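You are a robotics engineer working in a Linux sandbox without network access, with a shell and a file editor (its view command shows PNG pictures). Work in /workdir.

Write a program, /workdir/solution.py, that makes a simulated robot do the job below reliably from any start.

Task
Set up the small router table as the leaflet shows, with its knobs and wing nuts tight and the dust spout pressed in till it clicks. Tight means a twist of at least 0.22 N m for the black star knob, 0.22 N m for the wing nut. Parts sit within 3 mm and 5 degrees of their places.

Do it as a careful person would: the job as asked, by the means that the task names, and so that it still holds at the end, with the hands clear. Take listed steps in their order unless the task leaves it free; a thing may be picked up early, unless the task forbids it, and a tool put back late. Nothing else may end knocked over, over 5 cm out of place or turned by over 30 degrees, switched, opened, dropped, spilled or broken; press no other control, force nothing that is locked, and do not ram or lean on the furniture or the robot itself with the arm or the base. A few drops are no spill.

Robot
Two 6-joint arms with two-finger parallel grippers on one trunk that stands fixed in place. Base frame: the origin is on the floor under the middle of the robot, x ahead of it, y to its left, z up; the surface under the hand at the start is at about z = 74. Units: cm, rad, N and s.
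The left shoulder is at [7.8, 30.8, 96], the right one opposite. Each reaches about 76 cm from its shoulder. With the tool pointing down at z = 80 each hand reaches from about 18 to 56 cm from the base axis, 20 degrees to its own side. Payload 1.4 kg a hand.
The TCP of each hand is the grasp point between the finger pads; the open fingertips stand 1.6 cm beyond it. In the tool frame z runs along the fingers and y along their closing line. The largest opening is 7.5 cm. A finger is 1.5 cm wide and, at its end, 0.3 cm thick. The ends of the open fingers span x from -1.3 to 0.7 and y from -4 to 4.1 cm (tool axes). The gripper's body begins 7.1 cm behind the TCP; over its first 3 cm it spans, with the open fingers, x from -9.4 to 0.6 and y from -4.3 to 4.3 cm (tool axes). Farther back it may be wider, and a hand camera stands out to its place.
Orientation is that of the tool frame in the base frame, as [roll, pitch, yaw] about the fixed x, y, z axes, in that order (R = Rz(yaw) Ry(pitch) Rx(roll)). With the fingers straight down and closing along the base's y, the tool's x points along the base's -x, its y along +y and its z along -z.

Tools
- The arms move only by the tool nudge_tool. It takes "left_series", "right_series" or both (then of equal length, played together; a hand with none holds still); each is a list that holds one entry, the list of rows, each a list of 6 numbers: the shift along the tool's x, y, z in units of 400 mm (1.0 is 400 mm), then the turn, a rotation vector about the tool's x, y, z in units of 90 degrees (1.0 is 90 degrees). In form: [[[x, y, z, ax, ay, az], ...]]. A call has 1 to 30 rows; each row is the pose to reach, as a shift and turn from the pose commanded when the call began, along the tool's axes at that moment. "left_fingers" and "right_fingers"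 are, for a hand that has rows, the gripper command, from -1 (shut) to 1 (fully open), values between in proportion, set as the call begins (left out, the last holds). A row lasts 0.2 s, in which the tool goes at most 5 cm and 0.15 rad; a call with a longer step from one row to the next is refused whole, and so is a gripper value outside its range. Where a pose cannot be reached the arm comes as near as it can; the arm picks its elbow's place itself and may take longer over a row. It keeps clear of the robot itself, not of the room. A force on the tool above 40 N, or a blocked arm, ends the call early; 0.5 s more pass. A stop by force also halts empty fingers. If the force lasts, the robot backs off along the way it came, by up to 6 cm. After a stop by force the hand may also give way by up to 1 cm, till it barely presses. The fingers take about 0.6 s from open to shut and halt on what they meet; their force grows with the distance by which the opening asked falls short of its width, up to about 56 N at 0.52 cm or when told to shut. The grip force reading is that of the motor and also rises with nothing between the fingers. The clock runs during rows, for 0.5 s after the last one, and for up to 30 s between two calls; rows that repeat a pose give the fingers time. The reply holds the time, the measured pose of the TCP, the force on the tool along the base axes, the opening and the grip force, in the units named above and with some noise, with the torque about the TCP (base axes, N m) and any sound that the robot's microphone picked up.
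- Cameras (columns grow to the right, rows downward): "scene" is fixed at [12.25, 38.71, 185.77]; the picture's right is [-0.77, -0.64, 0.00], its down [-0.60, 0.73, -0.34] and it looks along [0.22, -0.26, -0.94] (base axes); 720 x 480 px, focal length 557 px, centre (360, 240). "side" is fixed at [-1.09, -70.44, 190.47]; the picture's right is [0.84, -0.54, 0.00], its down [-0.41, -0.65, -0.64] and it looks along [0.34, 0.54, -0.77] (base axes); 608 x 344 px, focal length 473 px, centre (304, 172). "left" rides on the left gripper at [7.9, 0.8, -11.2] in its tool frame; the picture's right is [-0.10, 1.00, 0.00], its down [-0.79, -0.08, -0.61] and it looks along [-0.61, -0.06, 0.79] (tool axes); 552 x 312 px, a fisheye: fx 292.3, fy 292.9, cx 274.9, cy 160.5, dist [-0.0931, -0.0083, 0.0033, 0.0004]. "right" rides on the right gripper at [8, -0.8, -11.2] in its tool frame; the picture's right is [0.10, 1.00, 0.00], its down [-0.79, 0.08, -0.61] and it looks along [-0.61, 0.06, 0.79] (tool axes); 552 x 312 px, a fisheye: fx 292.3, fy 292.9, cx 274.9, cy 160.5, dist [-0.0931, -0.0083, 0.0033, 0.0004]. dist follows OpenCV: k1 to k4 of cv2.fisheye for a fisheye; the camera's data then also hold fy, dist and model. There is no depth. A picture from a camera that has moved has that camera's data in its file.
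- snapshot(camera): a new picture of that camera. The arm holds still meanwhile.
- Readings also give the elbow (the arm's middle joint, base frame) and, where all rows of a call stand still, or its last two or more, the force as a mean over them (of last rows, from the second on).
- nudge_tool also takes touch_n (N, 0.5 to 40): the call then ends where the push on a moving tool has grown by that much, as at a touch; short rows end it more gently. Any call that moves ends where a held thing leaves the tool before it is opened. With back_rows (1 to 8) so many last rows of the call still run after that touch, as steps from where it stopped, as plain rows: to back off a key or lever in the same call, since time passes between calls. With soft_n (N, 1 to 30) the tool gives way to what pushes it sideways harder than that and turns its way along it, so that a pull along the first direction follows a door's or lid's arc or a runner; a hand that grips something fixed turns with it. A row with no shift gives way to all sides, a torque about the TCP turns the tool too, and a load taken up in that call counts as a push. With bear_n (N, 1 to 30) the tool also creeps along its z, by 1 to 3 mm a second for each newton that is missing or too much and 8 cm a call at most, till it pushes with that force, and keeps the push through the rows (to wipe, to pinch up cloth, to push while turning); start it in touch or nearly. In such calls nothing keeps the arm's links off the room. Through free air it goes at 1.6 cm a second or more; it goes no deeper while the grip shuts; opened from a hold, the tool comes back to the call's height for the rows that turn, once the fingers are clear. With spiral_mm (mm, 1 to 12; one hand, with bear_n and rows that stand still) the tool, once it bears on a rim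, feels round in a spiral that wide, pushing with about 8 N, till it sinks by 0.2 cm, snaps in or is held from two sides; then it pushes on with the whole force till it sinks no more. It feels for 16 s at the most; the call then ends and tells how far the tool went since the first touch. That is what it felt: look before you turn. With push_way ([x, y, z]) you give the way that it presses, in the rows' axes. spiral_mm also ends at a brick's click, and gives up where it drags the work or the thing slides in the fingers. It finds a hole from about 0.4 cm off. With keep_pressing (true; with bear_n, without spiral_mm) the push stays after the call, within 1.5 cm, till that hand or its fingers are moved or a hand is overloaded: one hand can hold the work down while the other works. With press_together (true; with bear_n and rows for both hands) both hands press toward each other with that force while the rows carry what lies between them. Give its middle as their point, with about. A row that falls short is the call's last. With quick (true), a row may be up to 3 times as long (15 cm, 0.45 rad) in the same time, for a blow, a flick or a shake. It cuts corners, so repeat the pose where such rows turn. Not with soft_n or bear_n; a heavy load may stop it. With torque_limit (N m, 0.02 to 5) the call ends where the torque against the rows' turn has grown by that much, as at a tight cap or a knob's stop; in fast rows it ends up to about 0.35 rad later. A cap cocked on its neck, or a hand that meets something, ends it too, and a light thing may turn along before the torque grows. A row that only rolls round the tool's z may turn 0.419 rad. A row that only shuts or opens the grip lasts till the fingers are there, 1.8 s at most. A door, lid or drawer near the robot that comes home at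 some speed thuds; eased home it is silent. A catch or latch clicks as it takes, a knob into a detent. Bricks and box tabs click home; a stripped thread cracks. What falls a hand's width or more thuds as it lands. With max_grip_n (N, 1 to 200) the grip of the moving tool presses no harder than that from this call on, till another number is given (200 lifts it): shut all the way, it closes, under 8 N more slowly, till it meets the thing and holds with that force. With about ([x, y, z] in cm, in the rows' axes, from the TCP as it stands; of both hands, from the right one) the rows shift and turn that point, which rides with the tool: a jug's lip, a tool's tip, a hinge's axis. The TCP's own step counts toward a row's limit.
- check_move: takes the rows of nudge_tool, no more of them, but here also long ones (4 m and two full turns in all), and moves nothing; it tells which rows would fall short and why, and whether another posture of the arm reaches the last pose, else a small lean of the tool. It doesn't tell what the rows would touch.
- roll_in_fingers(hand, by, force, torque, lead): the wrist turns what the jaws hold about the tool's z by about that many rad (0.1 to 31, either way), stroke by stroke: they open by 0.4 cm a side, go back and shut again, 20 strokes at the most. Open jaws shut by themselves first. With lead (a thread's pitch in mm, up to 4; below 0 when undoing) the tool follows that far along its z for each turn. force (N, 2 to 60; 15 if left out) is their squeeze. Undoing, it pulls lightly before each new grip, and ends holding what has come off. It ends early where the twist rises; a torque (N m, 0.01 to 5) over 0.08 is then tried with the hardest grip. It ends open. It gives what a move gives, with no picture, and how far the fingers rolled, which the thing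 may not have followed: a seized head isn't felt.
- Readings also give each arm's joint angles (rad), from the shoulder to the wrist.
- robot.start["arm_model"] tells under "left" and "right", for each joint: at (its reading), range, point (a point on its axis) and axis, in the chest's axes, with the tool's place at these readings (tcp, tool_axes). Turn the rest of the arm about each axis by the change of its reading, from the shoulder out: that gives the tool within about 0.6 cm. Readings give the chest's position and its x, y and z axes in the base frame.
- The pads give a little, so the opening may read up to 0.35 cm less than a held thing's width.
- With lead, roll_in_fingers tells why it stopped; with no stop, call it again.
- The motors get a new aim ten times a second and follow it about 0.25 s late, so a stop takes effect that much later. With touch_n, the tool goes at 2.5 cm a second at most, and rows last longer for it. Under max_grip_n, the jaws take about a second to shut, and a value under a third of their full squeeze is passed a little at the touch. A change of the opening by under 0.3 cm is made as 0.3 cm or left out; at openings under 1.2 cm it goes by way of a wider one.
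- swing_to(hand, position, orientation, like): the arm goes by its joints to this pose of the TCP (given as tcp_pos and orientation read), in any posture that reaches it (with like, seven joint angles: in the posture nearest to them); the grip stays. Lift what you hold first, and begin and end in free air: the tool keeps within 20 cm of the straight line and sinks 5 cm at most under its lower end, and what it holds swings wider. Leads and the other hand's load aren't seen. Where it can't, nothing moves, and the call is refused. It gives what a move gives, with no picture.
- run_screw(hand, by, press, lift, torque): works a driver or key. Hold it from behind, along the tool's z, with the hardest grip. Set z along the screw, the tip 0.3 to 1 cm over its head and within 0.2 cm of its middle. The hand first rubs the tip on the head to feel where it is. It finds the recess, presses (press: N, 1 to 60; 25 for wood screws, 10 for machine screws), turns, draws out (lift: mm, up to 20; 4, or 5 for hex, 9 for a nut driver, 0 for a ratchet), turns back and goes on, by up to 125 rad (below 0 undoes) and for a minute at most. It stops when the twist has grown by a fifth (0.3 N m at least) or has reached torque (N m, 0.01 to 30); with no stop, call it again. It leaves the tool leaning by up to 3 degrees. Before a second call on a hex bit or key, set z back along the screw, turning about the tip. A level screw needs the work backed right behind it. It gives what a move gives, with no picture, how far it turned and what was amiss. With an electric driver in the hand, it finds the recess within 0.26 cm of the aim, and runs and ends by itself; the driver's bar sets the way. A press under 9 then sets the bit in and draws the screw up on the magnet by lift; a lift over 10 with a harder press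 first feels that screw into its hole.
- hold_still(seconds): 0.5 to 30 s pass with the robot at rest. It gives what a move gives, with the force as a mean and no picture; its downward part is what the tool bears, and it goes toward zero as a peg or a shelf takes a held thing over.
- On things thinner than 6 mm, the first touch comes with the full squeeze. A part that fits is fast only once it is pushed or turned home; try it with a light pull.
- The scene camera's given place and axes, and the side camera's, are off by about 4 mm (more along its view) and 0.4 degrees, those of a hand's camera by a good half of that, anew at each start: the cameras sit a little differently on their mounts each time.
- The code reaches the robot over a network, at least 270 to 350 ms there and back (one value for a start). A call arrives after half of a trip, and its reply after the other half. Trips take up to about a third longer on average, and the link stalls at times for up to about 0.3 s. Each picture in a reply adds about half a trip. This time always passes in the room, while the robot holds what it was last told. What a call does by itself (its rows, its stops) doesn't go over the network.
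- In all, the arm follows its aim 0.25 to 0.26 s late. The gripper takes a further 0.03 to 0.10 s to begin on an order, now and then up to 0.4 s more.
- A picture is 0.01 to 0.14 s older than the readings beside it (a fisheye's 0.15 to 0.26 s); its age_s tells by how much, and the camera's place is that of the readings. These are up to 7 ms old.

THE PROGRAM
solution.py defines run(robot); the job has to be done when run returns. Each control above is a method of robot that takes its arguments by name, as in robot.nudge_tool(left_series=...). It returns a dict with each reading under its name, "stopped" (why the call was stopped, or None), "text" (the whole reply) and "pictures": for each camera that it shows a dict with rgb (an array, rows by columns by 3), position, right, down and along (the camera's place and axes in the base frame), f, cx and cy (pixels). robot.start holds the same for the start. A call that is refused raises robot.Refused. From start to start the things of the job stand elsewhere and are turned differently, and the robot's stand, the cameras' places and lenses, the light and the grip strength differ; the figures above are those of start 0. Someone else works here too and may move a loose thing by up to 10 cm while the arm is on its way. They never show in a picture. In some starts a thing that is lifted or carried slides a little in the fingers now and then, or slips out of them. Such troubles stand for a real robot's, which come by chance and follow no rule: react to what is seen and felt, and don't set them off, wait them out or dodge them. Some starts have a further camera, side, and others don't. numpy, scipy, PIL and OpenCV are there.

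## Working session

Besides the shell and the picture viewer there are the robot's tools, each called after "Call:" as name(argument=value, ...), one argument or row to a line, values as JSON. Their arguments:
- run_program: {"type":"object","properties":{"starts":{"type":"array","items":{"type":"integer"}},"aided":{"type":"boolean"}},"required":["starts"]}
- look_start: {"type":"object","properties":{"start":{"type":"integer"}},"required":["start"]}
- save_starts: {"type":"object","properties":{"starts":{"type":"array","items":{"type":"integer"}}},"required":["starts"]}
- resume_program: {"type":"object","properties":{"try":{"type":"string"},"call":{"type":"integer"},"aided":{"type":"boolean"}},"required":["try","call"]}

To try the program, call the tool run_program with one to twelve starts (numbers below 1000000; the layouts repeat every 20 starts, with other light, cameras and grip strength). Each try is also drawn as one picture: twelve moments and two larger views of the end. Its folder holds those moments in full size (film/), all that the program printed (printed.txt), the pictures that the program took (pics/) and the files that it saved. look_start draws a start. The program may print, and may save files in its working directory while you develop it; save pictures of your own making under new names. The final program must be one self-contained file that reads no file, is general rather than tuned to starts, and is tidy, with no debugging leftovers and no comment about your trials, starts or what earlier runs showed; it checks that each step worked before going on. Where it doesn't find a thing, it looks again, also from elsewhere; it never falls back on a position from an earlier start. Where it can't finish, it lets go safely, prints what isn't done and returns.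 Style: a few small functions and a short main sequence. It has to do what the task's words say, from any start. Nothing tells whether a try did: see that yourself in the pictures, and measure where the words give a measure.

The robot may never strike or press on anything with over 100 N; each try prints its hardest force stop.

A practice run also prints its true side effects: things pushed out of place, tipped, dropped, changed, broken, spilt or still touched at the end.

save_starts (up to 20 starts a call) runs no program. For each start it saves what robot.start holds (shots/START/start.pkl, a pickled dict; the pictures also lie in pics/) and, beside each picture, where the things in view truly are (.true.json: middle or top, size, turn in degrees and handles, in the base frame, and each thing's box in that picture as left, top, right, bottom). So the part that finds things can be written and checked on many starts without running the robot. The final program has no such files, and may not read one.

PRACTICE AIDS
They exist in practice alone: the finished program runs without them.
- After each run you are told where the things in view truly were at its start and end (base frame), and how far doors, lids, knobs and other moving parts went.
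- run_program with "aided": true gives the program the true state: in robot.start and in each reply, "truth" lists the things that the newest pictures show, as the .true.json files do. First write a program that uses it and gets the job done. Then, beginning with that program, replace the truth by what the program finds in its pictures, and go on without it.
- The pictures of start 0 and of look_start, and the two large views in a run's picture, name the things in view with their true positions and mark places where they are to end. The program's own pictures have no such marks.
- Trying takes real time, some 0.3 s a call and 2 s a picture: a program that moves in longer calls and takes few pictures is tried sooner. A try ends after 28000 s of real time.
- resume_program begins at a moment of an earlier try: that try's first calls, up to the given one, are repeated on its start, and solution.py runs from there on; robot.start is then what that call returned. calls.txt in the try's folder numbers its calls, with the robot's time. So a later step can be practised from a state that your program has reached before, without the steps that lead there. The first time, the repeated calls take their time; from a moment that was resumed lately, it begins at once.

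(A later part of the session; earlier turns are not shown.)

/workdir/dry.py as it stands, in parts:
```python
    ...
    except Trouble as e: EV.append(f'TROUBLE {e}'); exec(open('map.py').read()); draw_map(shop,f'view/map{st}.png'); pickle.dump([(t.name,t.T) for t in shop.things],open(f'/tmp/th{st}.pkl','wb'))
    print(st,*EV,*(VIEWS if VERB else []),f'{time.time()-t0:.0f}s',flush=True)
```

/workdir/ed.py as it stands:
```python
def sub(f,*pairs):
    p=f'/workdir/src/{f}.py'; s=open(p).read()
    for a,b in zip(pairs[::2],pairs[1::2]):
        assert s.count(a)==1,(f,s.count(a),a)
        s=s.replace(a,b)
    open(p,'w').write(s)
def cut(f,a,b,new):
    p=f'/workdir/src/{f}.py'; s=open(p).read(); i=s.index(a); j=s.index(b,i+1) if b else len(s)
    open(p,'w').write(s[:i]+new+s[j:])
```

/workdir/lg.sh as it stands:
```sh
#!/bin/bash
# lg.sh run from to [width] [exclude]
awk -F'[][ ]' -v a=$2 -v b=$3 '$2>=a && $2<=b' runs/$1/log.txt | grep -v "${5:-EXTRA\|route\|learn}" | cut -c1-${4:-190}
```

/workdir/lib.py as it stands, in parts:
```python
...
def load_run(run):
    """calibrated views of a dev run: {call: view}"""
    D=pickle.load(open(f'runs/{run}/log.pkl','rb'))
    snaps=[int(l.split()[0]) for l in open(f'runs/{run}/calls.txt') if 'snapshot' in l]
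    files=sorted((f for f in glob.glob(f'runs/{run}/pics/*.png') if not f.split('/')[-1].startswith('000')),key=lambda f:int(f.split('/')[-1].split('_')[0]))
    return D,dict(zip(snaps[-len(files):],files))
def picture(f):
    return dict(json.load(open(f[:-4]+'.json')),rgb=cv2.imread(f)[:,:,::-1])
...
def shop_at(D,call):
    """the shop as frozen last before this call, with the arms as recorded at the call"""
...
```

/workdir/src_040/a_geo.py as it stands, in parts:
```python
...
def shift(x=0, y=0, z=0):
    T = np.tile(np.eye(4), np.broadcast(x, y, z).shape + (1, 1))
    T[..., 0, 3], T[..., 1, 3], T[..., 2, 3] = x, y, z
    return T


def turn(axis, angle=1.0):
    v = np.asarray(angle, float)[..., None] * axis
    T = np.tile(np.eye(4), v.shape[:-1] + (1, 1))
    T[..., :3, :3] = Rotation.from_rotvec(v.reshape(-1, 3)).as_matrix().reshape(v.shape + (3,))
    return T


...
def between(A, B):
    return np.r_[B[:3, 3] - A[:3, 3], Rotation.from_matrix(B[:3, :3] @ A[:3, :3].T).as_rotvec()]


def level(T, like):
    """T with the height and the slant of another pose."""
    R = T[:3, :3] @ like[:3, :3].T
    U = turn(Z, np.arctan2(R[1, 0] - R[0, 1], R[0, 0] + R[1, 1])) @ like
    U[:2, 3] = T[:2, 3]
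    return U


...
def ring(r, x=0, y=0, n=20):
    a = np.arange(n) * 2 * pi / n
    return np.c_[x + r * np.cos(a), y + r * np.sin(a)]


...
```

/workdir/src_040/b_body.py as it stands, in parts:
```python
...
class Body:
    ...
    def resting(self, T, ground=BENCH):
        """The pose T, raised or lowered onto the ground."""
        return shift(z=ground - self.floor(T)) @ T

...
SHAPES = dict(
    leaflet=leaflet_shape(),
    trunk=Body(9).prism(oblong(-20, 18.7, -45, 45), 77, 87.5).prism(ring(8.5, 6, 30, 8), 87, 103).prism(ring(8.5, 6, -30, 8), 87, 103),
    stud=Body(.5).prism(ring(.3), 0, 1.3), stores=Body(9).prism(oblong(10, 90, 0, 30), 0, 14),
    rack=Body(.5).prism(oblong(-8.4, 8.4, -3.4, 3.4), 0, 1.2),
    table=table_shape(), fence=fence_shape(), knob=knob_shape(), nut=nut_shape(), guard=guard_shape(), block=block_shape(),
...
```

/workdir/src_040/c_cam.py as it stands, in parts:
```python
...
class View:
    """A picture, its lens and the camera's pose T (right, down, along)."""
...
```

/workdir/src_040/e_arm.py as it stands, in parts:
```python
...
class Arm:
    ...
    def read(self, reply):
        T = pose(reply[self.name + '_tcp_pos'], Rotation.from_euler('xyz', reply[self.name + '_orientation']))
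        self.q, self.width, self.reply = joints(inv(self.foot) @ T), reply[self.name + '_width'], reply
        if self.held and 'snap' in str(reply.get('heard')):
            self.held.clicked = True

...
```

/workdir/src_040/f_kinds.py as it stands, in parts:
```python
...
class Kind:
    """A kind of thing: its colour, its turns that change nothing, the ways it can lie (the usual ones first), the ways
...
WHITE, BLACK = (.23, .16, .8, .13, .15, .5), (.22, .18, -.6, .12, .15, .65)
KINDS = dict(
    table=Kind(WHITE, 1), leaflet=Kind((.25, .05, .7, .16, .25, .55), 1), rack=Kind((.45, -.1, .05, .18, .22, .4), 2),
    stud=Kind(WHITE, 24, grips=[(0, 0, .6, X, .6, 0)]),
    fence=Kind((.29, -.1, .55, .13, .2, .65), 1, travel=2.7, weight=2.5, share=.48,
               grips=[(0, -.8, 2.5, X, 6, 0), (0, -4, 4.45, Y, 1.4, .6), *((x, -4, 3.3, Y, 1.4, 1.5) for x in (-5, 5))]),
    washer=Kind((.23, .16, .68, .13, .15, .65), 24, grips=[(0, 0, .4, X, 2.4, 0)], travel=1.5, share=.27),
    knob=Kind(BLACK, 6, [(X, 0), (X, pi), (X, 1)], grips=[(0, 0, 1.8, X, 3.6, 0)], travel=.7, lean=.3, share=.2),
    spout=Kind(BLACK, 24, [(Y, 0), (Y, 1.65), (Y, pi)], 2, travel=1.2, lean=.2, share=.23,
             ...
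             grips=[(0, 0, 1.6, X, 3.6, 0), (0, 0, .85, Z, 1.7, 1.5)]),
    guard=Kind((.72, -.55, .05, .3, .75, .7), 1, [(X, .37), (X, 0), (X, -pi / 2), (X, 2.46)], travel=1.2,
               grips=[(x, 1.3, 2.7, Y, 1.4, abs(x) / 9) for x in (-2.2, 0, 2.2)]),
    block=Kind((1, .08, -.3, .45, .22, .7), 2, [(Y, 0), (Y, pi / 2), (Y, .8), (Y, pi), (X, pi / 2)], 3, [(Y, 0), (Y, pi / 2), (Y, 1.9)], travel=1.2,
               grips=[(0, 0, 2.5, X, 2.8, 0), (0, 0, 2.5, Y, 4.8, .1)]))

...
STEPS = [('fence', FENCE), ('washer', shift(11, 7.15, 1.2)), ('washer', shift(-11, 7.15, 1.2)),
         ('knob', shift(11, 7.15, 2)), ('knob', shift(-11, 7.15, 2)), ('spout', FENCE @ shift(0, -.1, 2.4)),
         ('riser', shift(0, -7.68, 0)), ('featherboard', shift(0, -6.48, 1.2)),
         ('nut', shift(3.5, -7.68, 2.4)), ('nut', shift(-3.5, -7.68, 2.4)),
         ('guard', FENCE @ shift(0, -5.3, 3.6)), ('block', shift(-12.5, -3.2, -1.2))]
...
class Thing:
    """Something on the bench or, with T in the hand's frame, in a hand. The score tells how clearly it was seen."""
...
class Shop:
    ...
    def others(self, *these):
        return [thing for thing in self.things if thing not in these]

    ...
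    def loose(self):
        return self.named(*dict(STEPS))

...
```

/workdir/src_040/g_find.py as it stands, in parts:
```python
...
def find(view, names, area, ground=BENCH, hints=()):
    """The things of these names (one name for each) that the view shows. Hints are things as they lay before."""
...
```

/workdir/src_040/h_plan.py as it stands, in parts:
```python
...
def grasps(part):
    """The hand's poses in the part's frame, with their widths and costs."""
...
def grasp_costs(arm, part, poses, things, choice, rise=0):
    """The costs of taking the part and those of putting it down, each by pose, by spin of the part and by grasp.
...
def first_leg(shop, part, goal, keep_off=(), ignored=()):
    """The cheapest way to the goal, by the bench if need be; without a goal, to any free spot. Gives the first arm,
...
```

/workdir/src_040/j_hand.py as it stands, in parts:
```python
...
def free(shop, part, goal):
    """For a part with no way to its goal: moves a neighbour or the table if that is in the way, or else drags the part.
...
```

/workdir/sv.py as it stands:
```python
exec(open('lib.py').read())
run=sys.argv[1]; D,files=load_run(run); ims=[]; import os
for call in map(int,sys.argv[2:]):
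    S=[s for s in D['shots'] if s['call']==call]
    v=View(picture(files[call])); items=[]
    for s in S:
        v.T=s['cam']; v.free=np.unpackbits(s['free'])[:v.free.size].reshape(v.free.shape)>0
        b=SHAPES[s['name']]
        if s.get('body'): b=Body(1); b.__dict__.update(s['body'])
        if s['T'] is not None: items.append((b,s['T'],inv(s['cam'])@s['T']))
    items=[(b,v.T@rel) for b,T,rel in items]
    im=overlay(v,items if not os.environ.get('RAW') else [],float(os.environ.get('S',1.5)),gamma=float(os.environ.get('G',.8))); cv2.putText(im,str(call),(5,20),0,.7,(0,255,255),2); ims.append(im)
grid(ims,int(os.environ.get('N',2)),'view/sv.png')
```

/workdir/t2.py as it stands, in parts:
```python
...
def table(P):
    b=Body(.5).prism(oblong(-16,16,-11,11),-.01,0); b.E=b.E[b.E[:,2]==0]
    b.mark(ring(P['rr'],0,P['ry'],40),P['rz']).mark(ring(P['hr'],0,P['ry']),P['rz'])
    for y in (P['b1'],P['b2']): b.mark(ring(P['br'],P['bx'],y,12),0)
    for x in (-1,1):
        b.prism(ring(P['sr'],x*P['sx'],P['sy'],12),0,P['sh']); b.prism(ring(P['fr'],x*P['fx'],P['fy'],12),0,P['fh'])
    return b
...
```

```bash
cd /workdir; ./lg.sh 040_start116 1007 1180 170 'follow\|learn\|route\|noted [a-fh-z]\|table\|NONE\|examine\|pressed\|drawn\|part guard' | head -70; S=1.2 N=3 python3 sv.py 040_start116 913 920 1006 2>&1 | tail -3; cp view/sv.png view/a.png;  S=1 N=2 RAW=1 python3 sv.py 040_start82 673 785 772 2>&1 | tail -3
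```

```text
[1017 2688]    noted guard [39.28 -1.64 74.82] 0.46 [0.59 0.69] [-11.24 -13.41  -1.78] tilt 144.1/141 yaw -78.1/-77.0
[1017 2688] dragged [-5.88 -1.17  0.  ] [-5.88 -1.32 -0.27]
[1017 2688] drag guard left [1.44 2.16 0.  ] hold None cost 5.1 0.1 [] lean 3.0
[1017 2688] drag guard right [-1.84  1.84  0.  ] hold None cost 5.1 0.0 [] lean 3.0
[1028 2730]    noted guard [37.5   1.52 74.91] 0.64 [0.91 0.58] [-12.03 -11.76  -0.87] tilt 141.1/141 yaw -80.1/-80.0
[1028 2730] dragged [-1.84  1.84  0.  ] [-1.83  3.01  0.08]
[1028 2730] drag guard left [2.6 0.  0. ] hold None cost 5.1 0.1 [] lean 3.0
[1028 2730] drag guard right [-2.16  1.44  0.  ] hold None cost 5.1 0.0 [] lean 7.0
[1042 2790]    noted guard [35.65  2.77 75.02] 0.66 [0.89 0.63] [-11.54 -11.34   0.24] tilt 140.7/141 yaw -85.6/-85.0
[1042 2790] dragged [-2.16  1.44  0.  ] [-1.83  1.16  0.06]
[1042 2790] drag guard left [2.6 0.  0. ] hold None cost 5.1 0.1 [] lean 3.0
[1042 2790] drag guard right [-2.16  1.44  0.  ] hold None cost 5.1 0.0 [] lean 3.0
[1056 2849]    noted guard [33.94  3.84 75.15] 0.66 [0.91 0.62] [-13.61 -11.56   1.54] tilt 140.2/141 yaw -88.3/-88.0
[1056 2849] dragged [-2.16  1.44  0.  ] [-1.67  1.07  0.07]
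[1056 2849] drag guard left [2.6 0.  0. ] hold None cost 5.1 0.3 [] lean 3.0
[1056 2849] drag guard right [-2.55  0.51  0.  ] hold None cost 5.1 0.1 [] lean 14.0
[1070 2903]    noted guard [32.08  4.05 75.1 ] 0.74 [0.91 0.73] [-13.21 -10.52   0.97] tilt 144.6/141 yaw -86.9/-87.0
[1070 2903] dragged [-2.55  0.51  0.  ] [-1.97  0.28 -0.05]
[1070 2903] drag guard left [2.6 0.  0. ] hold None cost 5.1 0.5 [] lean 24.0
[1070 2903] drag guard right [-2.55  0.51  0.  ] hold None cost 5.1 0.1 [] lean 3.0
[1084 2957]    noted guard [30.23  4.61 75.05] 0.68 [0.84 0.72] [-13.71  -9.94   0.53] tilt 144.7/141 yaw -96.0/-96.0
[1084 2957] dragged [-2.55  0.51  0.  ] [-1.92  0.68 -0.05]
[1084 2957] drag guard left [2.6 0.  0. ] hold None cost 5.1 0.5 [] lean 21.0
[1084 2957] drag guard right [2.6 0.  0. ] hold None cost 5.1 0.8 [] lean 38.0
[1092 2986]    noted guard [33.38  4.46 74.93] 0.54 [0.7  0.68] [-12.22  -9.4   -0.73] tilt 144.8/141 yaw -96.0/-96.0
[1092 2986] dragged [2.6 0.  0. ] [2.92 0.05 0.11]
[1092 2986] drag guard left [2.6 0.  0. ] hold None cost 5.1 0.4 [] lean 21.0
[1092 2986] drag guard right [-2.6  0.   0. ] hold None cost 5.1 0.1 [] lean 10.0
[1106 3040]    noted guard [30.83  4.57 74.95] 0.69 [0.89 0.69] [-13.72 -10.31  -0.48] tilt 144.7/141 yaw -101.2/-101.0
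[1106 3040] dragged [-2.6  0.   0. ] [-2.58  0.28  0.02]
[1106 3040] drag guard left [-2.55  0.51  0.  ] hold None cost 5.1 0.3 [] lean 3.0
[1106 3040] drag guard right [-2.55  0.51  0.  ] hold None cost 5.1 0.2 [] lean 0.0
[1120 3094]    noted guard [28.43  5.27 75.03] 0.62 [0.87 0.58] [-13.7  -10.28   0.25] tilt 140.4/141 yaw -107.0/-107.0
[1120 3094] dragged [-2.55  0.51  0.  ] [-2.53  0.86  0.06]
[1120 3094] drag guard left [-0.51 -2.55  0.  ] hold None cost 5.1 0.3 [] lean 24.0
[1120 3094] drag guard right [-0.51 -2.55  0.  ] hold None cost 5.1 0.6 [] lean 34.0
[1129 3124]    noted guard [28.02  2.74 75.06] 0.7 [0.92 0.65] [-11.76  -9.56   0.64] tilt 140.3/141 yaw -109.9/-110.0
[1129 3124] dragged [-0.51 -2.55  0.  ] [-0.67 -2.62  0.02]
[1129 3124] drag guard left [2.6 0.  0. ] hold None cost 5.1 2.2 [] lean 31.0
[1129 3124] drag guard right [2.6 0.  0. ] hold None cost 5.1 1.2 [] lean 41.0
[1143 3184]    noted guard [29.72  2.8  75.05] 0.7 [0.92 0.65] [-12.81  -9.99   0.46] tilt 140.2/141 yaw -108.5/-108.0
[1143 3184] dragged [2.6 0.  0. ] [1.69 0.37 0.07]
[1143 3184] drag guard left [2.6 0.  0. ] hold None cost 5.1 0.9 [] lean 21.0
[1143 3184] drag guard right [2.6 0.  0. ] hold None cost 5.1 0.7 [] lean 34.0
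[1157 3245]    noted guard [32.03  3.1  75.05] 0.67 [0.89 0.65] [-12.74 -11.02   0.53] tilt 140.3/141 yaw -102.4/-102.0
[1157 3245] dragged [2.6 0.  0. ] [2.23 0.5  0.08]
[1157 3245] drag guard left [2.6 0.  0. ] hold None cost 5.1 0.5 [] lean 24.0
[1157 3245] drag guard right [2.6 0.  0. ] hold None cost 5.1 0.4 [] lean 3.0
[1171 3304]    noted guard [35.03  3.52 75.25] 0.6 [0.85 0.59] [-10.67  -8.84   2.5 ] tilt 23.7/141 yaw 90.0/-90.0
[1171 3304] dragged [2.6 0.  0. ] [3.04 0.51 0.15]
[1171 3304] plan guard [35.03  3.52] 226 cost 4.1 left first 2.1 to goal 0.5 lean 25.0 5.0
[1177 3318] grip guard 0.48 F [-0.5, 2.1, 5.5] M [0.05, 0.03, 0.0] w 0.48 lag [ -3.  36.  13. -49.  -7.  19.]
[1179 3323] TROUBLE the fingers missed the guard
[1179 3323] HALT troubles
[1179 3323] END real 2991 cpu 208
```

View /workdir/view/a.png

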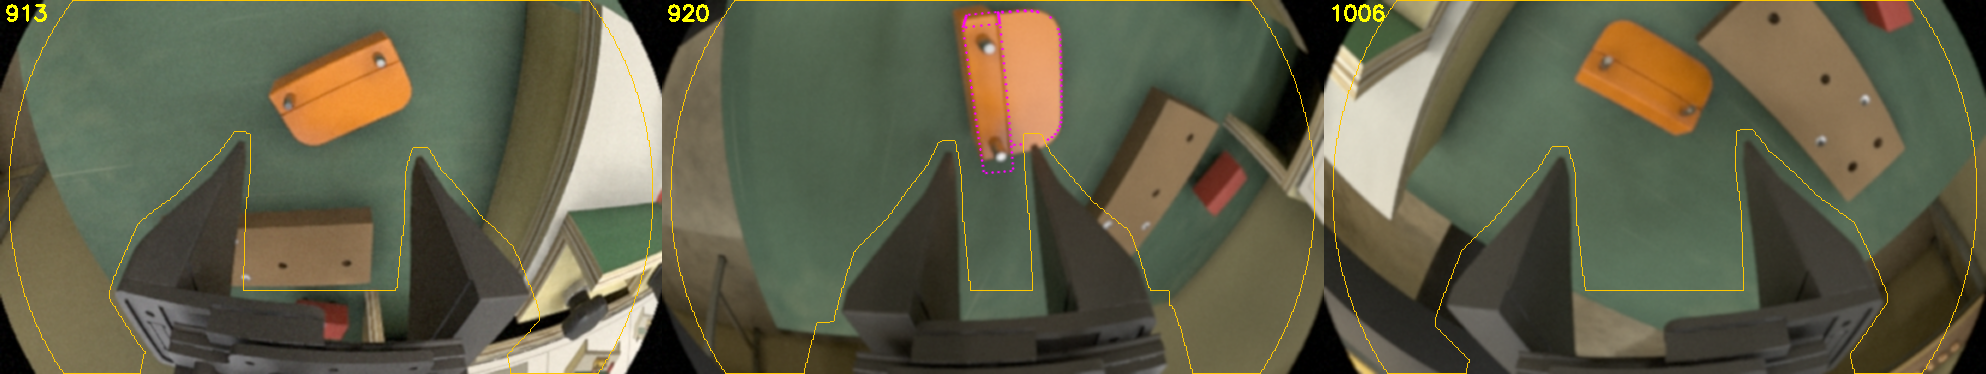

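View /workdir/view/sv.png

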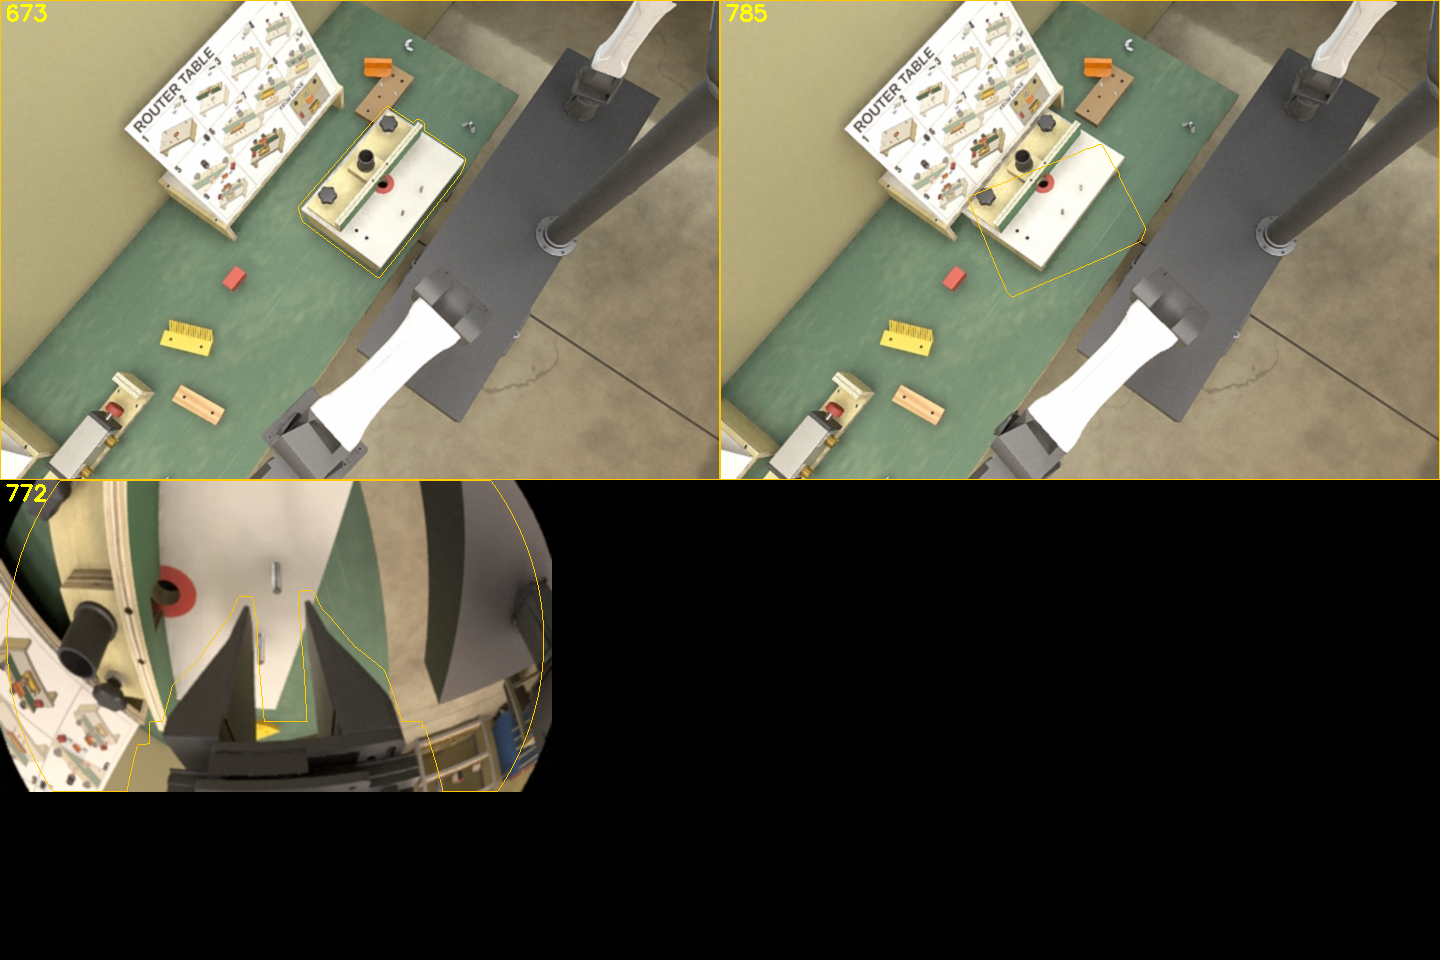

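```bash
cd /workdir; cat > /tmp/tr.py <<'E'
exec(open('lib.py').read())
import time
def log(*a): L.append(a)
D,files=load_run('040_start116')
names=sys.argv[1:] or ['knob','guard','spout','nut','block']
for name in names:
  k=[n for n,_ in STEPS].index(name)
  call=min(c for c in D['states'] if len(pickle.loads(D['states'][c])['steps'])==12-k)
  shop=shop_at(D,call)
  for a in shop.arms: a.held=None
  shop.things=shop.others(*shop.loose())
  for rest in KINDS[name].rests:
    out=[]
    for xy,yaw in (((38,-3),0),((38,-3),1.3),((45,-20),2.5),((40,55),4)):
        part=Thing(name,np.eye(4)); part.T=part.body.resting(shift(*xy)@turn(Z,yaw)@rest); L=[]; ev=[]; t0=time.time()
        for n in range(6):
            leg=first_leg(shop,part,shop.table.T@shop.steps[0][1])
            if leg is None: ev.append('NONE'); break
            ev.append(f'{leg[0].name[0]}w{leg[2]}:{L[-1][-2]:.0f}/{L[-1][-1]:.0f}'); part.T=part.body.resting(min((level(leg[3],r) for r in part.kind.rests),key=lambda T:norm(between(T,leg[3])[3:])))
            if leg[4]: break
        out.append(' '.join(ev))
    print(name,np.degrees(between(np.eye(4),rest)[3:]).round(),' | '.join(out),f'{time.time()-t0:.0f}s',flush=True)
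E
(python3 /tmp/tr.py knob guard spout 2>&1 | tail -20) & python3 /tmp/tr.py nut block 2>&1 | tail; wait; grep -h "noted knob\|noted featherboard\|noted riser\|noted fence\|noted guard" runs/03[0-9]*/log.txt runs/040*/log.txt | grep -o "noted [a-z]*\|tilt [0-9.]*/[0-9]*" | paste - - | awk '{split($4,a,"/"); if (a[2]>25) print $2, int(a[2]/5+.5)*5}' | sort | uniq -c
```

```text
Traceback (most recent call last):
  File "/tmp/tr.py", line 8, in <module>
    call=min(c for c in D['states'] if len(pickle.loads(D['states'][c])['steps'])==12-k)
  File "/tmp/tr.py", line 8, in <genexpr>
    call=min(c for c in D['states'] if len(pickle.loads(D['states'][c])['steps'])==12-k)
                                           ~~~~~~~~~~~~~~~~~~~~~~~~~~~~^^^^^^^^^
KeyError: 'steps'
Traceback (most recent call last):
  File "/tmp/tr.py", line 8, in <module>
    call=min(c for c in D['states'] if len(pickle.loads(D['states'][c])['steps'])==12-k)
  File "/tmp/tr.py", line 8, in <genexpr>
    call=min(c for c in D['states'] if len(pickle.loads(D['states'][c])['steps'])==12-k)
                                           ~~~~~~~~~~~~~~~~~~~~~~~~~~~~^^^^^^^^^
KeyError: 'steps'
     15 guard 140
      8 guard 180
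     11 guard 90
      1 knob 90
```

```bash
cd /workdir; sed -i "s/^  call=min(c for.*/  call=[int(l[1:].split()[0]) for l in open('runs\/040_start112\/log.txt') if l.strip().endswith(f'STATE {k}')][0]/; s/040_start116/040_start112/" /tmp/tr.py; (python3 /tmp/tr.py knob guard spout 2>&1 | tail -20) & python3 /tmp/tr.py nut block 2>&1 | tail; wait; grep "noted guard" runs/03[0-9]*/log.txt | grep "/9[0-9] yaw" | cut -c1-170 | head -12; grep "noted knob" runs/03[0-9]*/log.txt | grep "/9[0-9] yaw\|/8[0-9] yaw" | cut -c1-170;  grep -c "held thing left" runs/03[5-9]*/log.txt runs/040*/log.txt | awk -F: '{n++; if ($2>0) m++; s+=$2/2} END {print n,m,s}'
```

```text
nut [0. 0. 0.] lw3.6:10/10 | lw3.6:10/10 | rw3.6:5/17 lw3.6:10/10 | lw3.6:10/10 1s
nut [90.  0.  0.] rw3.6:44/35 lw3.6:10/10 | rw3.6:8/8 rw3.6:28/50 lw3.6:10/10 | rw3.6:8/8 rw3.6:28/50 lw3.6:10/10 | lw3.6:28/50 lw3.6:10/10 2s
nut [114.   0.   0.] rw3.6:21/3 rw3.6:28/50 lw3.6:10/10 | rw3.6:1/23 rw3.6:28/50 lw3.6:10/10 | rw3.6:1/23 rw3.6:28/50 lw3.6:10/10 | lw3.6:1/23 rw3.6:28/50 lw3.6:10/10 2s
block [0. 0. 0.] lw2.8:15/15 | lw2.8:15/15 | rw2.8:10/10 lw2.8:15/15 | lw2.8:15/15 1s
block [ 0. 90.  0.] lw4.8:8/8 rw4.8:33/57 lw2.8:15/15 | rw4.8:8/8 rw4.8:33/57 lw2.8:15/15 | rw4.8:33/57 lw2.8:15/15 | lw4.8:13/13 rw4.8:33/57 lw2.8:15/15 2s
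block [ 0. 46.  0.] rw4.8:5/41 lw2.8:15/15 | rw4.8:5/41 lw2.8:15/15 | rw4.8:20/26 lw2.8:15/15 | lw4.8:15/31 lw2.8:15/15 2s
block [  0. 180.   0.] rw4.8:36/36 rw4.8:25/46 lw4.8:33/57 lw2.8:15/15 | rw4.8:36/36 rw4.8:25/46 lw4.8:33/57 lw2.8:15/15 | rw4.8:30/41 rw4.8:13/13 rw4.8:33/57 lw2.8:15/15 | NONE 1s
block [90.  0.  0.] rw2.8:38/52 lw2.8:15/15 | NONE | NONE | lw2.8:38/52 lw2.8:15/15 2s
knob [0. 0. 0.] lw3.6:15/15 | lw3.6:15/15 | rw3.6:10/10 lw3.6:15/15 | lw3.6:15/15 0s
knob [180.   0.   0.] NONE | NONE | NONE | NONE 0s
knob [57.  0.  0.] rw3.6:26/31 lw3.6:15/15 | rw3.6:11/46 lw3.6:15/15 | rw3.6:11/46 lw3.6:15/15 | lw3.6:37/21 0s
guard [21.  0.  0.] lw1.4:29/21 | lw1.4:22/5 | rw1.4:23/23 lw1.4:23/10 | lw1.4:23/10 1s
guard [0. 0. 0.] lw1.4:10/10 | lw1.4:10/10 | rw1.4:10/23 lw1.4:23/10 | lw1.4:10/10 1s
guard [-90.   0.   0.] NONE | NONE | NONE | NONE 1s
guard [141.   0.   0.] NONE | NONE | NONE | NONE 1s
spout [0. 0. 0.] lw3.4:10/10 | lw3.4:10/10 | rw3.4:10/10 lw3.4:10/10 | lw3.4:10/10 2s
spout [ 0. 95.  0.] lw3.4:9/9 lw3.4:38/57 lw3.4:10/10 | rw3.4:9/9 lw3.4:38/57 lw3.4:10/10 | rw3.4:38/57 lw3.4:10/10 | lw3.4:12/12 lw3.4:38/57 lw3.4:10/10 5s
spout [  0. 180.   0.] rw3.4:36/50 rw3.4:38/57 lw3.4:10/10 | lw3.4:36/50 lw3.4:36/50 lw3.4:36/50 rw3.4:38/57 lw3.4:10/10 | rw3.4:36/50 rw3.4:38/57 lw3.4:10/10 | lw3.4:36/50 rw3.4:38/57 lw3.4:10/10 5s
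runs/030_start19/log.txt:[73 290]    noted guard [65.71 -6.19 75.87] 0.32 [0.39 0.76] [  2.12 -10.87  -1.26] tilt 92.1/90 yaw -172.6/-172.0
runs/030_start19/log.txt:[82 325]    noted guard [66.16 -4.5  75.9 ] 0.55 [0.79 0.56] [ 2.62 -9.01 -1.04] tilt 89.9/90 yaw -175.6/-176.0
runs/030_start19/log.txt:[91 355]    noted guard [65.67 -4.96 75.92] 0.56 [0.81 0.56] [ 2.72 -9.57 -0.77] tilt 89.7/90 yaw -175.6/-176.0
runs/030_start19/log.txt:[99 387]    noted guard [65.71 -5.33 75.83] 0.71 [0.82 0.81] [  3.13 -12.27  -1.68] tilt 90.4/90 yaw -177.9/-178.0
runs/030_start19/log.txt:[109 430]    noted guard [65.76 -5.72 75.76] 0.64 [0.76 0.78] [  2.58 -12.21  -2.37] tilt 90.2/90 yaw 178.4/178.0
runs/030_start19/log.txt:[119 473]    noted guard [66.22 -4.89 75.79] 0.67 [0.76 0.84] [  3.22 -11.87  -2.1 ] tilt 90.1/90 yaw 173.9/174.0
runs/030_start19/log.txt:[127 501]    noted guard [66.25 -5.2  75.75] 0.72 [0.82 0.83] [  4.48 -11.96  -2.48] tilt 90.0/90 yaw 174.0/174.0
runs/030_start19/log.txt:[136 530]    noted guard [66.   -5.65 75.8 ] 0.71 [0.8  0.84] [  3.98 -12.46  -2.03] tilt 90.0/90 yaw 174.7/175.0
runs/030_start19/log.txt:[145 557]    noted guard [66.88 -5.43 75.78] 0.76 [0.84 0.86] [  4.75 -11.29  -2.23] tilt 90.2/90 yaw 175.3/176.0
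runs/030_start19/log.txt:[153 591]    noted guard [64.91 -2.96 75.92] 0.27 [0.32 0.79] [ 2.05 -9.56 -0.77] tilt 91.0/90 yaw -175.7/-176.0
runs/030_start19/log.txt:[167 659]    noted guard [65.03 -2.81 75.69] 0.37 [0.42 0.84] [  3.28 -10.13  -3.15] tilt 94.0/90 yaw -178.6/-179.0
runs/033_start32/log.txt:[350 942]    noted knob [ 33.17 -11.49  75.16] 0.35 [0.64 0.36] [ 8.77 -1.91 -5.1 ] tilt 1.4/90 yaw 1.0/87.0
39 9 12
```

```bash
cd /workdir; cat > /tmp/e.py <<'E'
from ed import *
sub('f_kinds', "knob=Kind(BLACK, 6, [(X, 0), (X, pi), (X, 1)], grips=[(0, 0, 1.8, X, 3.6, 0)], travel=.7, lean=.3, share=.2),",
 "knob=Kind(BLACK, 6, [(X, 0), (X, pi), (X, 1), (X, pi / 2)], 1, [(X, 0), (X, 1.25)], travel=.7, lean=.3, share=.2,\n              grips=[(0, 0, 1.8, X, 3.6, 0)]),",
 """    guard=Kind((.72, -.55, .05, .3, .75, .7), 1, [(X, .37), (X, 0), (X, -pi / 2), (X, 2.46)], travel=1.2,
               grips=[(x, 1.3, 2.7, Y, 1.4, abs(x) / 9) for x in (-2.2, 0, 2.2)]),""",
 """    guard=Kind((.72, -.55, .05, .3, .75, .7), 1, [(X, .37), (X, 0), (X, -pi / 2), (X, 2.46), (X, pi)], 1, [(X, .37), (X, -pi / 2), (X, pi)],
               travel=1.2, grips=[(0, 1.3, 2.4, X, 7, 8), *((x, 1.3, 2.7, Y, 1.4, abs(x) / 9) for x in (-2.2, 0, 2.2))]),""",
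 """[(Y, 0), (Y, pi / 2), (Y, 1.9)], travel=1.2,
               grips=""", """[(Y, 0), (Y, pi / 2), (Y, 1.9), (X, pi / 2)],
               travel=1.2, grips=""")
E
PYTHONPATH=. python3 /tmp/e.py; (python3 /tmp/tr.py knob guard block 2>&1 | tail -20) & cat > /tmp/tg.py <<'E'
exec(open('lib.py').read())
import re
D,files=load_run('040_start116'); ims=[]
for l in open('runs/040_start116/log.txt'):
    if 'noted guard' not in l: continue
    call=int(l[1:].split()[0]); 
    if call not in files or call<880: continue
    v=View(picture(files[call])); s=[s for s in D['shots'] if s['call']==call and s.get('cam') is not None][-1]; v.T=s['cam']; v.free=np.unpackbits(s['free'])[:v.free.size].reshape(v.free.shape)>0
    p=np.array(re.search(r'guard \[([^\]]*)',l).group(1).split(),float); b=SHAPES['guard']
    F=find(v,['guard'],ring(10,*p[:2]).astype('f4'))
    R=KINDS['guard'].rests; out=[]
    for r in R:
        KINDS['guard'].rests=[r]; G=find(v,['guard'],ring(10,*p[:2]).astype('f4')); out+=[f'{np.degrees(np.arctan2(g.T[2,1],g.T[2,2])):.0f}:{g.dev[0]:.2f}/{g.dev[1]:.2f}' for g in G]
    KINDS['guard'].rests=R
    print(call,bool(v.k),'true',re.search(r'tilt [\d.]*/(\d+)',l).group(1),[f'{np.degrees(np.arctan2(g.T[2,1],g.T[2,2])):.0f} {g.score:.2f}' for g in F],out,flush=True)
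E
python3 /tmp/tg.py 2>&1 | tail -40; wait
```

```text
knob [0. 0. 0.] lw3.6:15/15 | lw3.6:15/15 | rw3.6:10/10 lw3.6:15/15 | lw3.6:15/15 0s
knob [180.   0.   0.] NONE | NONE | NONE | NONE 1s
knob [57.  0.  0.] rw3.6:26/31 lw3.6:15/15 | rw3.6:11/46 lw3.6:15/15 | rw3.6:11/46 lw3.6:15/15 | lw3.6:37/21 0s
knob [90.  0.  0.] lw3.6:3/21 rw3.6:16/41 lw3.6:15/15 | rw3.6:3/21 rw3.6:16/41 lw3.6:15/15 | rw3.6:3/21 rw3.6:16/41 lw3.6:15/15 | lw3.6:38/52 lw3.6:15/15 1s
guard [21.  0.  0.] lw1.4:29/21 | lw1.4:22/5 | rw1.4:23/23 lw1.4:23/10 | lw1.4:23/10 1s
guard [0. 0. 0.] lw1.4:10/10 | lw1.4:10/10 | rw1.4:10/23 lw1.4:23/10 | lw1.4:10/10 1s
guard [-90.   0.   0.] NONE | NONE | NONE | NONE 2s
guard [141.   0.   0.] NONE | NONE | NONE | NONE 1s
guard [180.   0.   0.] NONE | NONE | NONE | NONE 2s
block [0. 0. 0.] lw2.8:15/15 | lw2.8:15/15 | rw2.8:10/10 lw2.8:15/15 | lw2.8:15/15 1s
block [ 0. 90.  0.] lw4.8:8/8 rw4.8:33/57 lw2.8:15/15 | rw4.8:8/8 rw4.8:33/57 lw2.8:15/15 | rw4.8:33/57 lw2.8:15/15 | lw4.8:13/13 rw4.8:33/57 lw2.8:15/15 3s
block [ 0. 46.  0.] rw4.8:5/41 lw2.8:15/15 | rw4.8:5/41 lw2.8:15/15 | rw4.8:20/26 lw2.8:15/15 | lw4.8:15/31 lw2.8:15/15 2s
block [  0. 180.   0.] rw2.8:51/39 lw2.8:15/15 | rw2.8:36/54 rw2.8:38/52 lw2.8:15/15 | rw4.8:30/41 rw4.8:13/13 rw4.8:33/57 lw2.8:15/15 | lw2.8:36/54 lw2.8:15/15 2s
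block [90.  0.  0.] rw2.8:38/52 lw2.8:15/15 | lw2.8:8/8 lw2.8:38/52 lw2.8:15/15 | rw2.8:8/8 rw2.8:38/52 lw2.8:15/15 | lw2.8:38/52 lw2.8:15/15 2s
890 True true 21 ['20 0.76'] ['20:0.89/0.79', '19:0.75/0.81', '-90:0.82/0.25', '146:0.70/0.39', '-180:0.70/0.34']
906 False true 180 ['-180 0.66'] ['21:0.76/0.41', '-0:0.84/0.84', '-90:0.64/0.35', '141:0.84/0.40', '-180:0.90/0.85']
913 True true 180 ['-180 0.59'] ['22:0.80/0.38', '0:0.84/0.36', '-107:0.74/0.48', '143:0.80/0.34', '179:0.92/0.71']
929 False true 180 ['-180 0.62'] ['21:0.77/0.40', '-0:0.83/0.59', '-90:0.63/0.41', '141:0.84/0.38', '-180:0.90/0.80']
938 True true 180 ['180 0.59'] ['21:0.78/0.40', '-13:0.80/0.80', '-110:0.69/0.53', '142:0.84/0.31', '180:0.90/0.70']
952 False true 180 ['-180 0.61'] ['21:0.77/0.40', '-0:0.83/0.61', '-90:0.63/0.41', '141:0.84/0.37', '-180:0.91/0.78']
961 True true 180 ['180 0.58'] ['20:0.78/0.44', '-13:0.80/0.80', '-73:0.60/0.65', '142:0.83/0.29', '180:0.90/0.71']
977 False true 180 ['-180 0.64'] ['21:0.77/0.45', '-0:0.82/0.61', '-90:0.62/0.40', '141:0.86/0.43', '-180:0.91/0.84']
986 True true 180 ['28 0.63'] ['28:0.77/0.74', '-14:0.79/0.80', '-110:0.67/0.55', '141:0.83/0.23', '180:0.93/0.73']
1000 False true 141 ['141 0.59'] ['21:0.77/0.46', '0:0.83/0.48', '-90:0.67/0.30', '141:0.93/0.75', '180:0.88/0.49']
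1006 True true 141 ['22 0.61'] ['22:0.86/0.59', '-0:0.83/0.38', '-90:0.74/0.32', '141:0.93/0.63', '-180:0.87/0.22']
1017 True true 141 ['141 0.35'] ['15:0.60/0.47', '-6:0.60/0.68', '-77:0.67/0.47', '140:0.63/0.59', '-179:0.56/0.49']
1028 True true 141 ['20 0.58'] ['20:0.81/0.60', '-1:0.77/0.46', '-90:0.67/0.33', '142:0.94/0.63', '180:0.89/0.28']
1042 True true 141 ['22 0.60'] ['22:0.79/0.64', '4:0.83/0.43', '-89:0.67/0.32', '141:0.93/0.63', '-180:0.89/0.36']
1056 True true 141 ['140 0.54'] ['21:0.85/0.37', '-3:0.88/0.79', '-89:0.66/0.57', '140:0.94/0.62', '-180:0.90/0.54']
1070 True true 141 ['140 0.54'] ['21:0.83/0.39', '-2:0.86/0.70', '-90:0.66/0.47', '145:0.92/0.75', '179:0.90/0.57']
1084 True true 141 ['145 0.59'] ['9:0.81/0.54', '-4:0.88/0.78', '-99:0.68/0.50', '140:0.92/0.63', '-180:0.89/0.56']
1092 True true 141 ['141 0.54'] ['21:0.79/0.34', '-4:0.86/0.72', '-93:0.64/0.28', '141:0.91/0.65', '176:0.90/0.51']
1106 True true 141 ['140 0.55'] ['20:0.72/0.44', '-14:0.88/0.66', '-81:0.61/0.55', '140:0.95/0.61', '175:0.91/0.51']
1120 True true 141 ['140 0.54'] ['19:0.74/0.43', '-2:0.86/0.58', '-102:0.62/0.63', '140:0.93/0.63', '175:0.90/0.57']
1129 True true 141 ['140 0.55'] ['19:0.74/0.50', '-1:0.89/0.51', '-95:0.67/0.52', '140:0.95/0.64', '174:0.91/0.60']
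1143 True true 141 ['140 0.56'] ['20:0.75/0.40', '1:0.84/0.40', '-90:0.75/0.33', '140:0.93/0.66', '180:0.91/0.44']
1157 True true 141 ['140 0.56'] ['20:0.75/0.40', '-10:0.88/0.81', '-94:0.67/0.51', '140:0.94/0.66', '177:0.91/0.69']
1171 True true 141 ['24 0.60'] ['24:0.84/0.59', '1:0.81/0.41', '-90:0.71/0.29', '141:0.92/0.66', '-180:0.87/0.24']
```

```bash
cd /workdir; sed -n '/^def gripper(/,$p' src/d_kin.py; cat > /tmp/tg2.py <<'E'
exec(open('lib.py').read())
D,files=load_run('040_start112')
shop=shop_at(D,900); shop.things=shop.others(*shop.loose())
for name,rests in (('guard',[.37,-pi/2,2.46,pi]),('knob',[pi,1.25,1,pi/2])):
  part=Thing(name,np.eye(4)); G,W,P=grasps(part); w=W.max(); sel=W==w; ch=G[sel],W[sel],P[sel]
  ang=np.degrees(np.arctan2(G[sel][:,1,2],-G[sel][:,2,2])).round(); print(name,len(G),sel.sum(),sorted(set(ang)))
  for r in rests:
    poses=np.array([part.body.resting(shift(40,-5)@turn(Z,y)@turn(X,r)) for y in np.arange(16)*pi/8])
    c=np.array([grasp_costs(a,part,poses,shop.things,ch)[1] for a in shop.arms]).min((0,1,2))
    print(' ',round(np.degrees(r)),sorted(set(ang[np.isfinite(c)])))
E
python3 /tmp/tg2.py 2>&1 | sed 's/np.float64//g; s/[()]//g; s/\.0//g' | tail -20
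```

```text
def gripper(width):
    """The fingers at this opening and the gripper's body, in the hand's frame."""
    body = Body(1).solid([(x, y, z) for x in (-9.4, .9) for y in (-4.3, 4.3) for z in (-7.1, -10)])
    for side in (-1, 1):
        for pair in zip(FINGER, FINGER[1:]):
            body.solid([(x, side * (width / 2 + y), z) for z, back, thick in pair for x in (back - .1, .75) for y in (0, thick)])
    return body


def gripper_balls(width):
    """Balls (x, y, z, radius) that fill the fingers, the gripper's body, its camera and the wrist. They are the more
    generous the farther they are from the fingertips."""
    rows = [(1.35, -.6, .15), (.6, -1.4, .22), (-.5, -2.6, .35), (-1.8, -4.3, .6), (-3.2, -6.6, .95), (-5.3, -9.7, 1.3)]
    fingers = [(x, side * (width / 2 + r), z, r) for z, back, r in rows for x in np.linspace(back + r, .7 - r, 4) for side in (-1, 1)]
    body = [(x, y, -9, 2.3) for x in (-7.8, -4.4, -1) for y in (-2.6, 0, 2.6)]
    return np.array(fingers + body + [(-4.4, 0, -13, 4.2), (-4.4, 0, -19, 4.2), (3.5, 0, -14, 2), *((8.5, y, -11.4, 2.1) for y in (-1.6, 1.6))])
guard 322 140 [-180, -175, -170, -165, -160, -155, -150, -144, -139, -134, -129, -124, -119, -113, -108, -103, -98, -93, -88, -83, -77, -72, -67, -62, -57, -52, -46, -41, -36, -31, -26, -21, -15, -10, -5, -0, 5, 10, 15, 21, 26, 31, 36, 41, 46, 52, 57, 62, 67, 72, 77, 83, 88, 93, 98, 103, 108, 113, 119, 124, 129, 134, 139, 144, 150, 155, 160, 165, 170, 175, 180]
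  21 [-77, -72, -67, -62, -57, -52, -46, -41, -36, -31, -26, -21, -15, -10, -5, -0, 5, 10, 15, 21, 26, 31]
  -90 [41, 46, 52, 57, 62, 67, 72, 77, 83, 88, 93, 98, 103, 108, 113, 119, 124, 129, 134, 139]
  141 [-175, -170, -165, -160, -155, -150, -144, -139, -134, -129, -124, -119, -113, -108, -103, -98, -93, 170, 175, 180]
  180 [-180, -175, -170, -165, -160, -155, -150, -144, -139, -134, -129, 129, 134, 139, 144, 150, 155, 160, 165, 170, 175, 180]
knob 70 70 [-175, -170, -165, -160, -155, -150, -144, -139, -134, -129, -124, -119, -113, -108, -103, -98, -93, -88, -83, -77, -72, -67, -62, -57, -52, -46, -41, -36, -31, -26, -21, -15, -10, -5, -0, 5, 10, 15, 21, 26, 31, 36, 41, 46, 52, 57, 62, 67, 72, 77, 83, 88, 93, 98, 103, 108, 113, 119, 124, 129, 134, 139, 144, 150, 155, 160, 165, 170, 175, 180]
  180 [-175, -170, -165, -160, -155, -150, 129, 134, 139, 144, 150, 155, 160, 165, 170, 175, 180]
  72 [-124, -119, -113, -108, -103, -98, -93, -88, -83, -77, -72, -67, -62, -57, -52, -46, -41, -36, -31, 21, 26, 31, 36, 41, 46, 52, 57, 62, 67, 72, 77, 83, 88, 93, 98, 103, 108, 113]
  57 [-108, -103, -98, -93, -88, -83, -77, -72, -67, -62, -57, -52, -46, -41, -36, -31, -26, -21, -15, 5, 10, 15, 21, 26, 31, 36, 41, 46, 52, 57, 62, 67, 72, 77, 83, 88, 93, 98]
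  90 [-144, -139, -134, -129, -124, -119, -113, -108, -103, -98, -93, -88, -83, -77, -72, -67, -62, -57, -52, 36, 41, 46, 52, 57, 62, 67, 72, 77, 83, 88, 93, 98, 103, 108, 113, 119, 124, 129]
```

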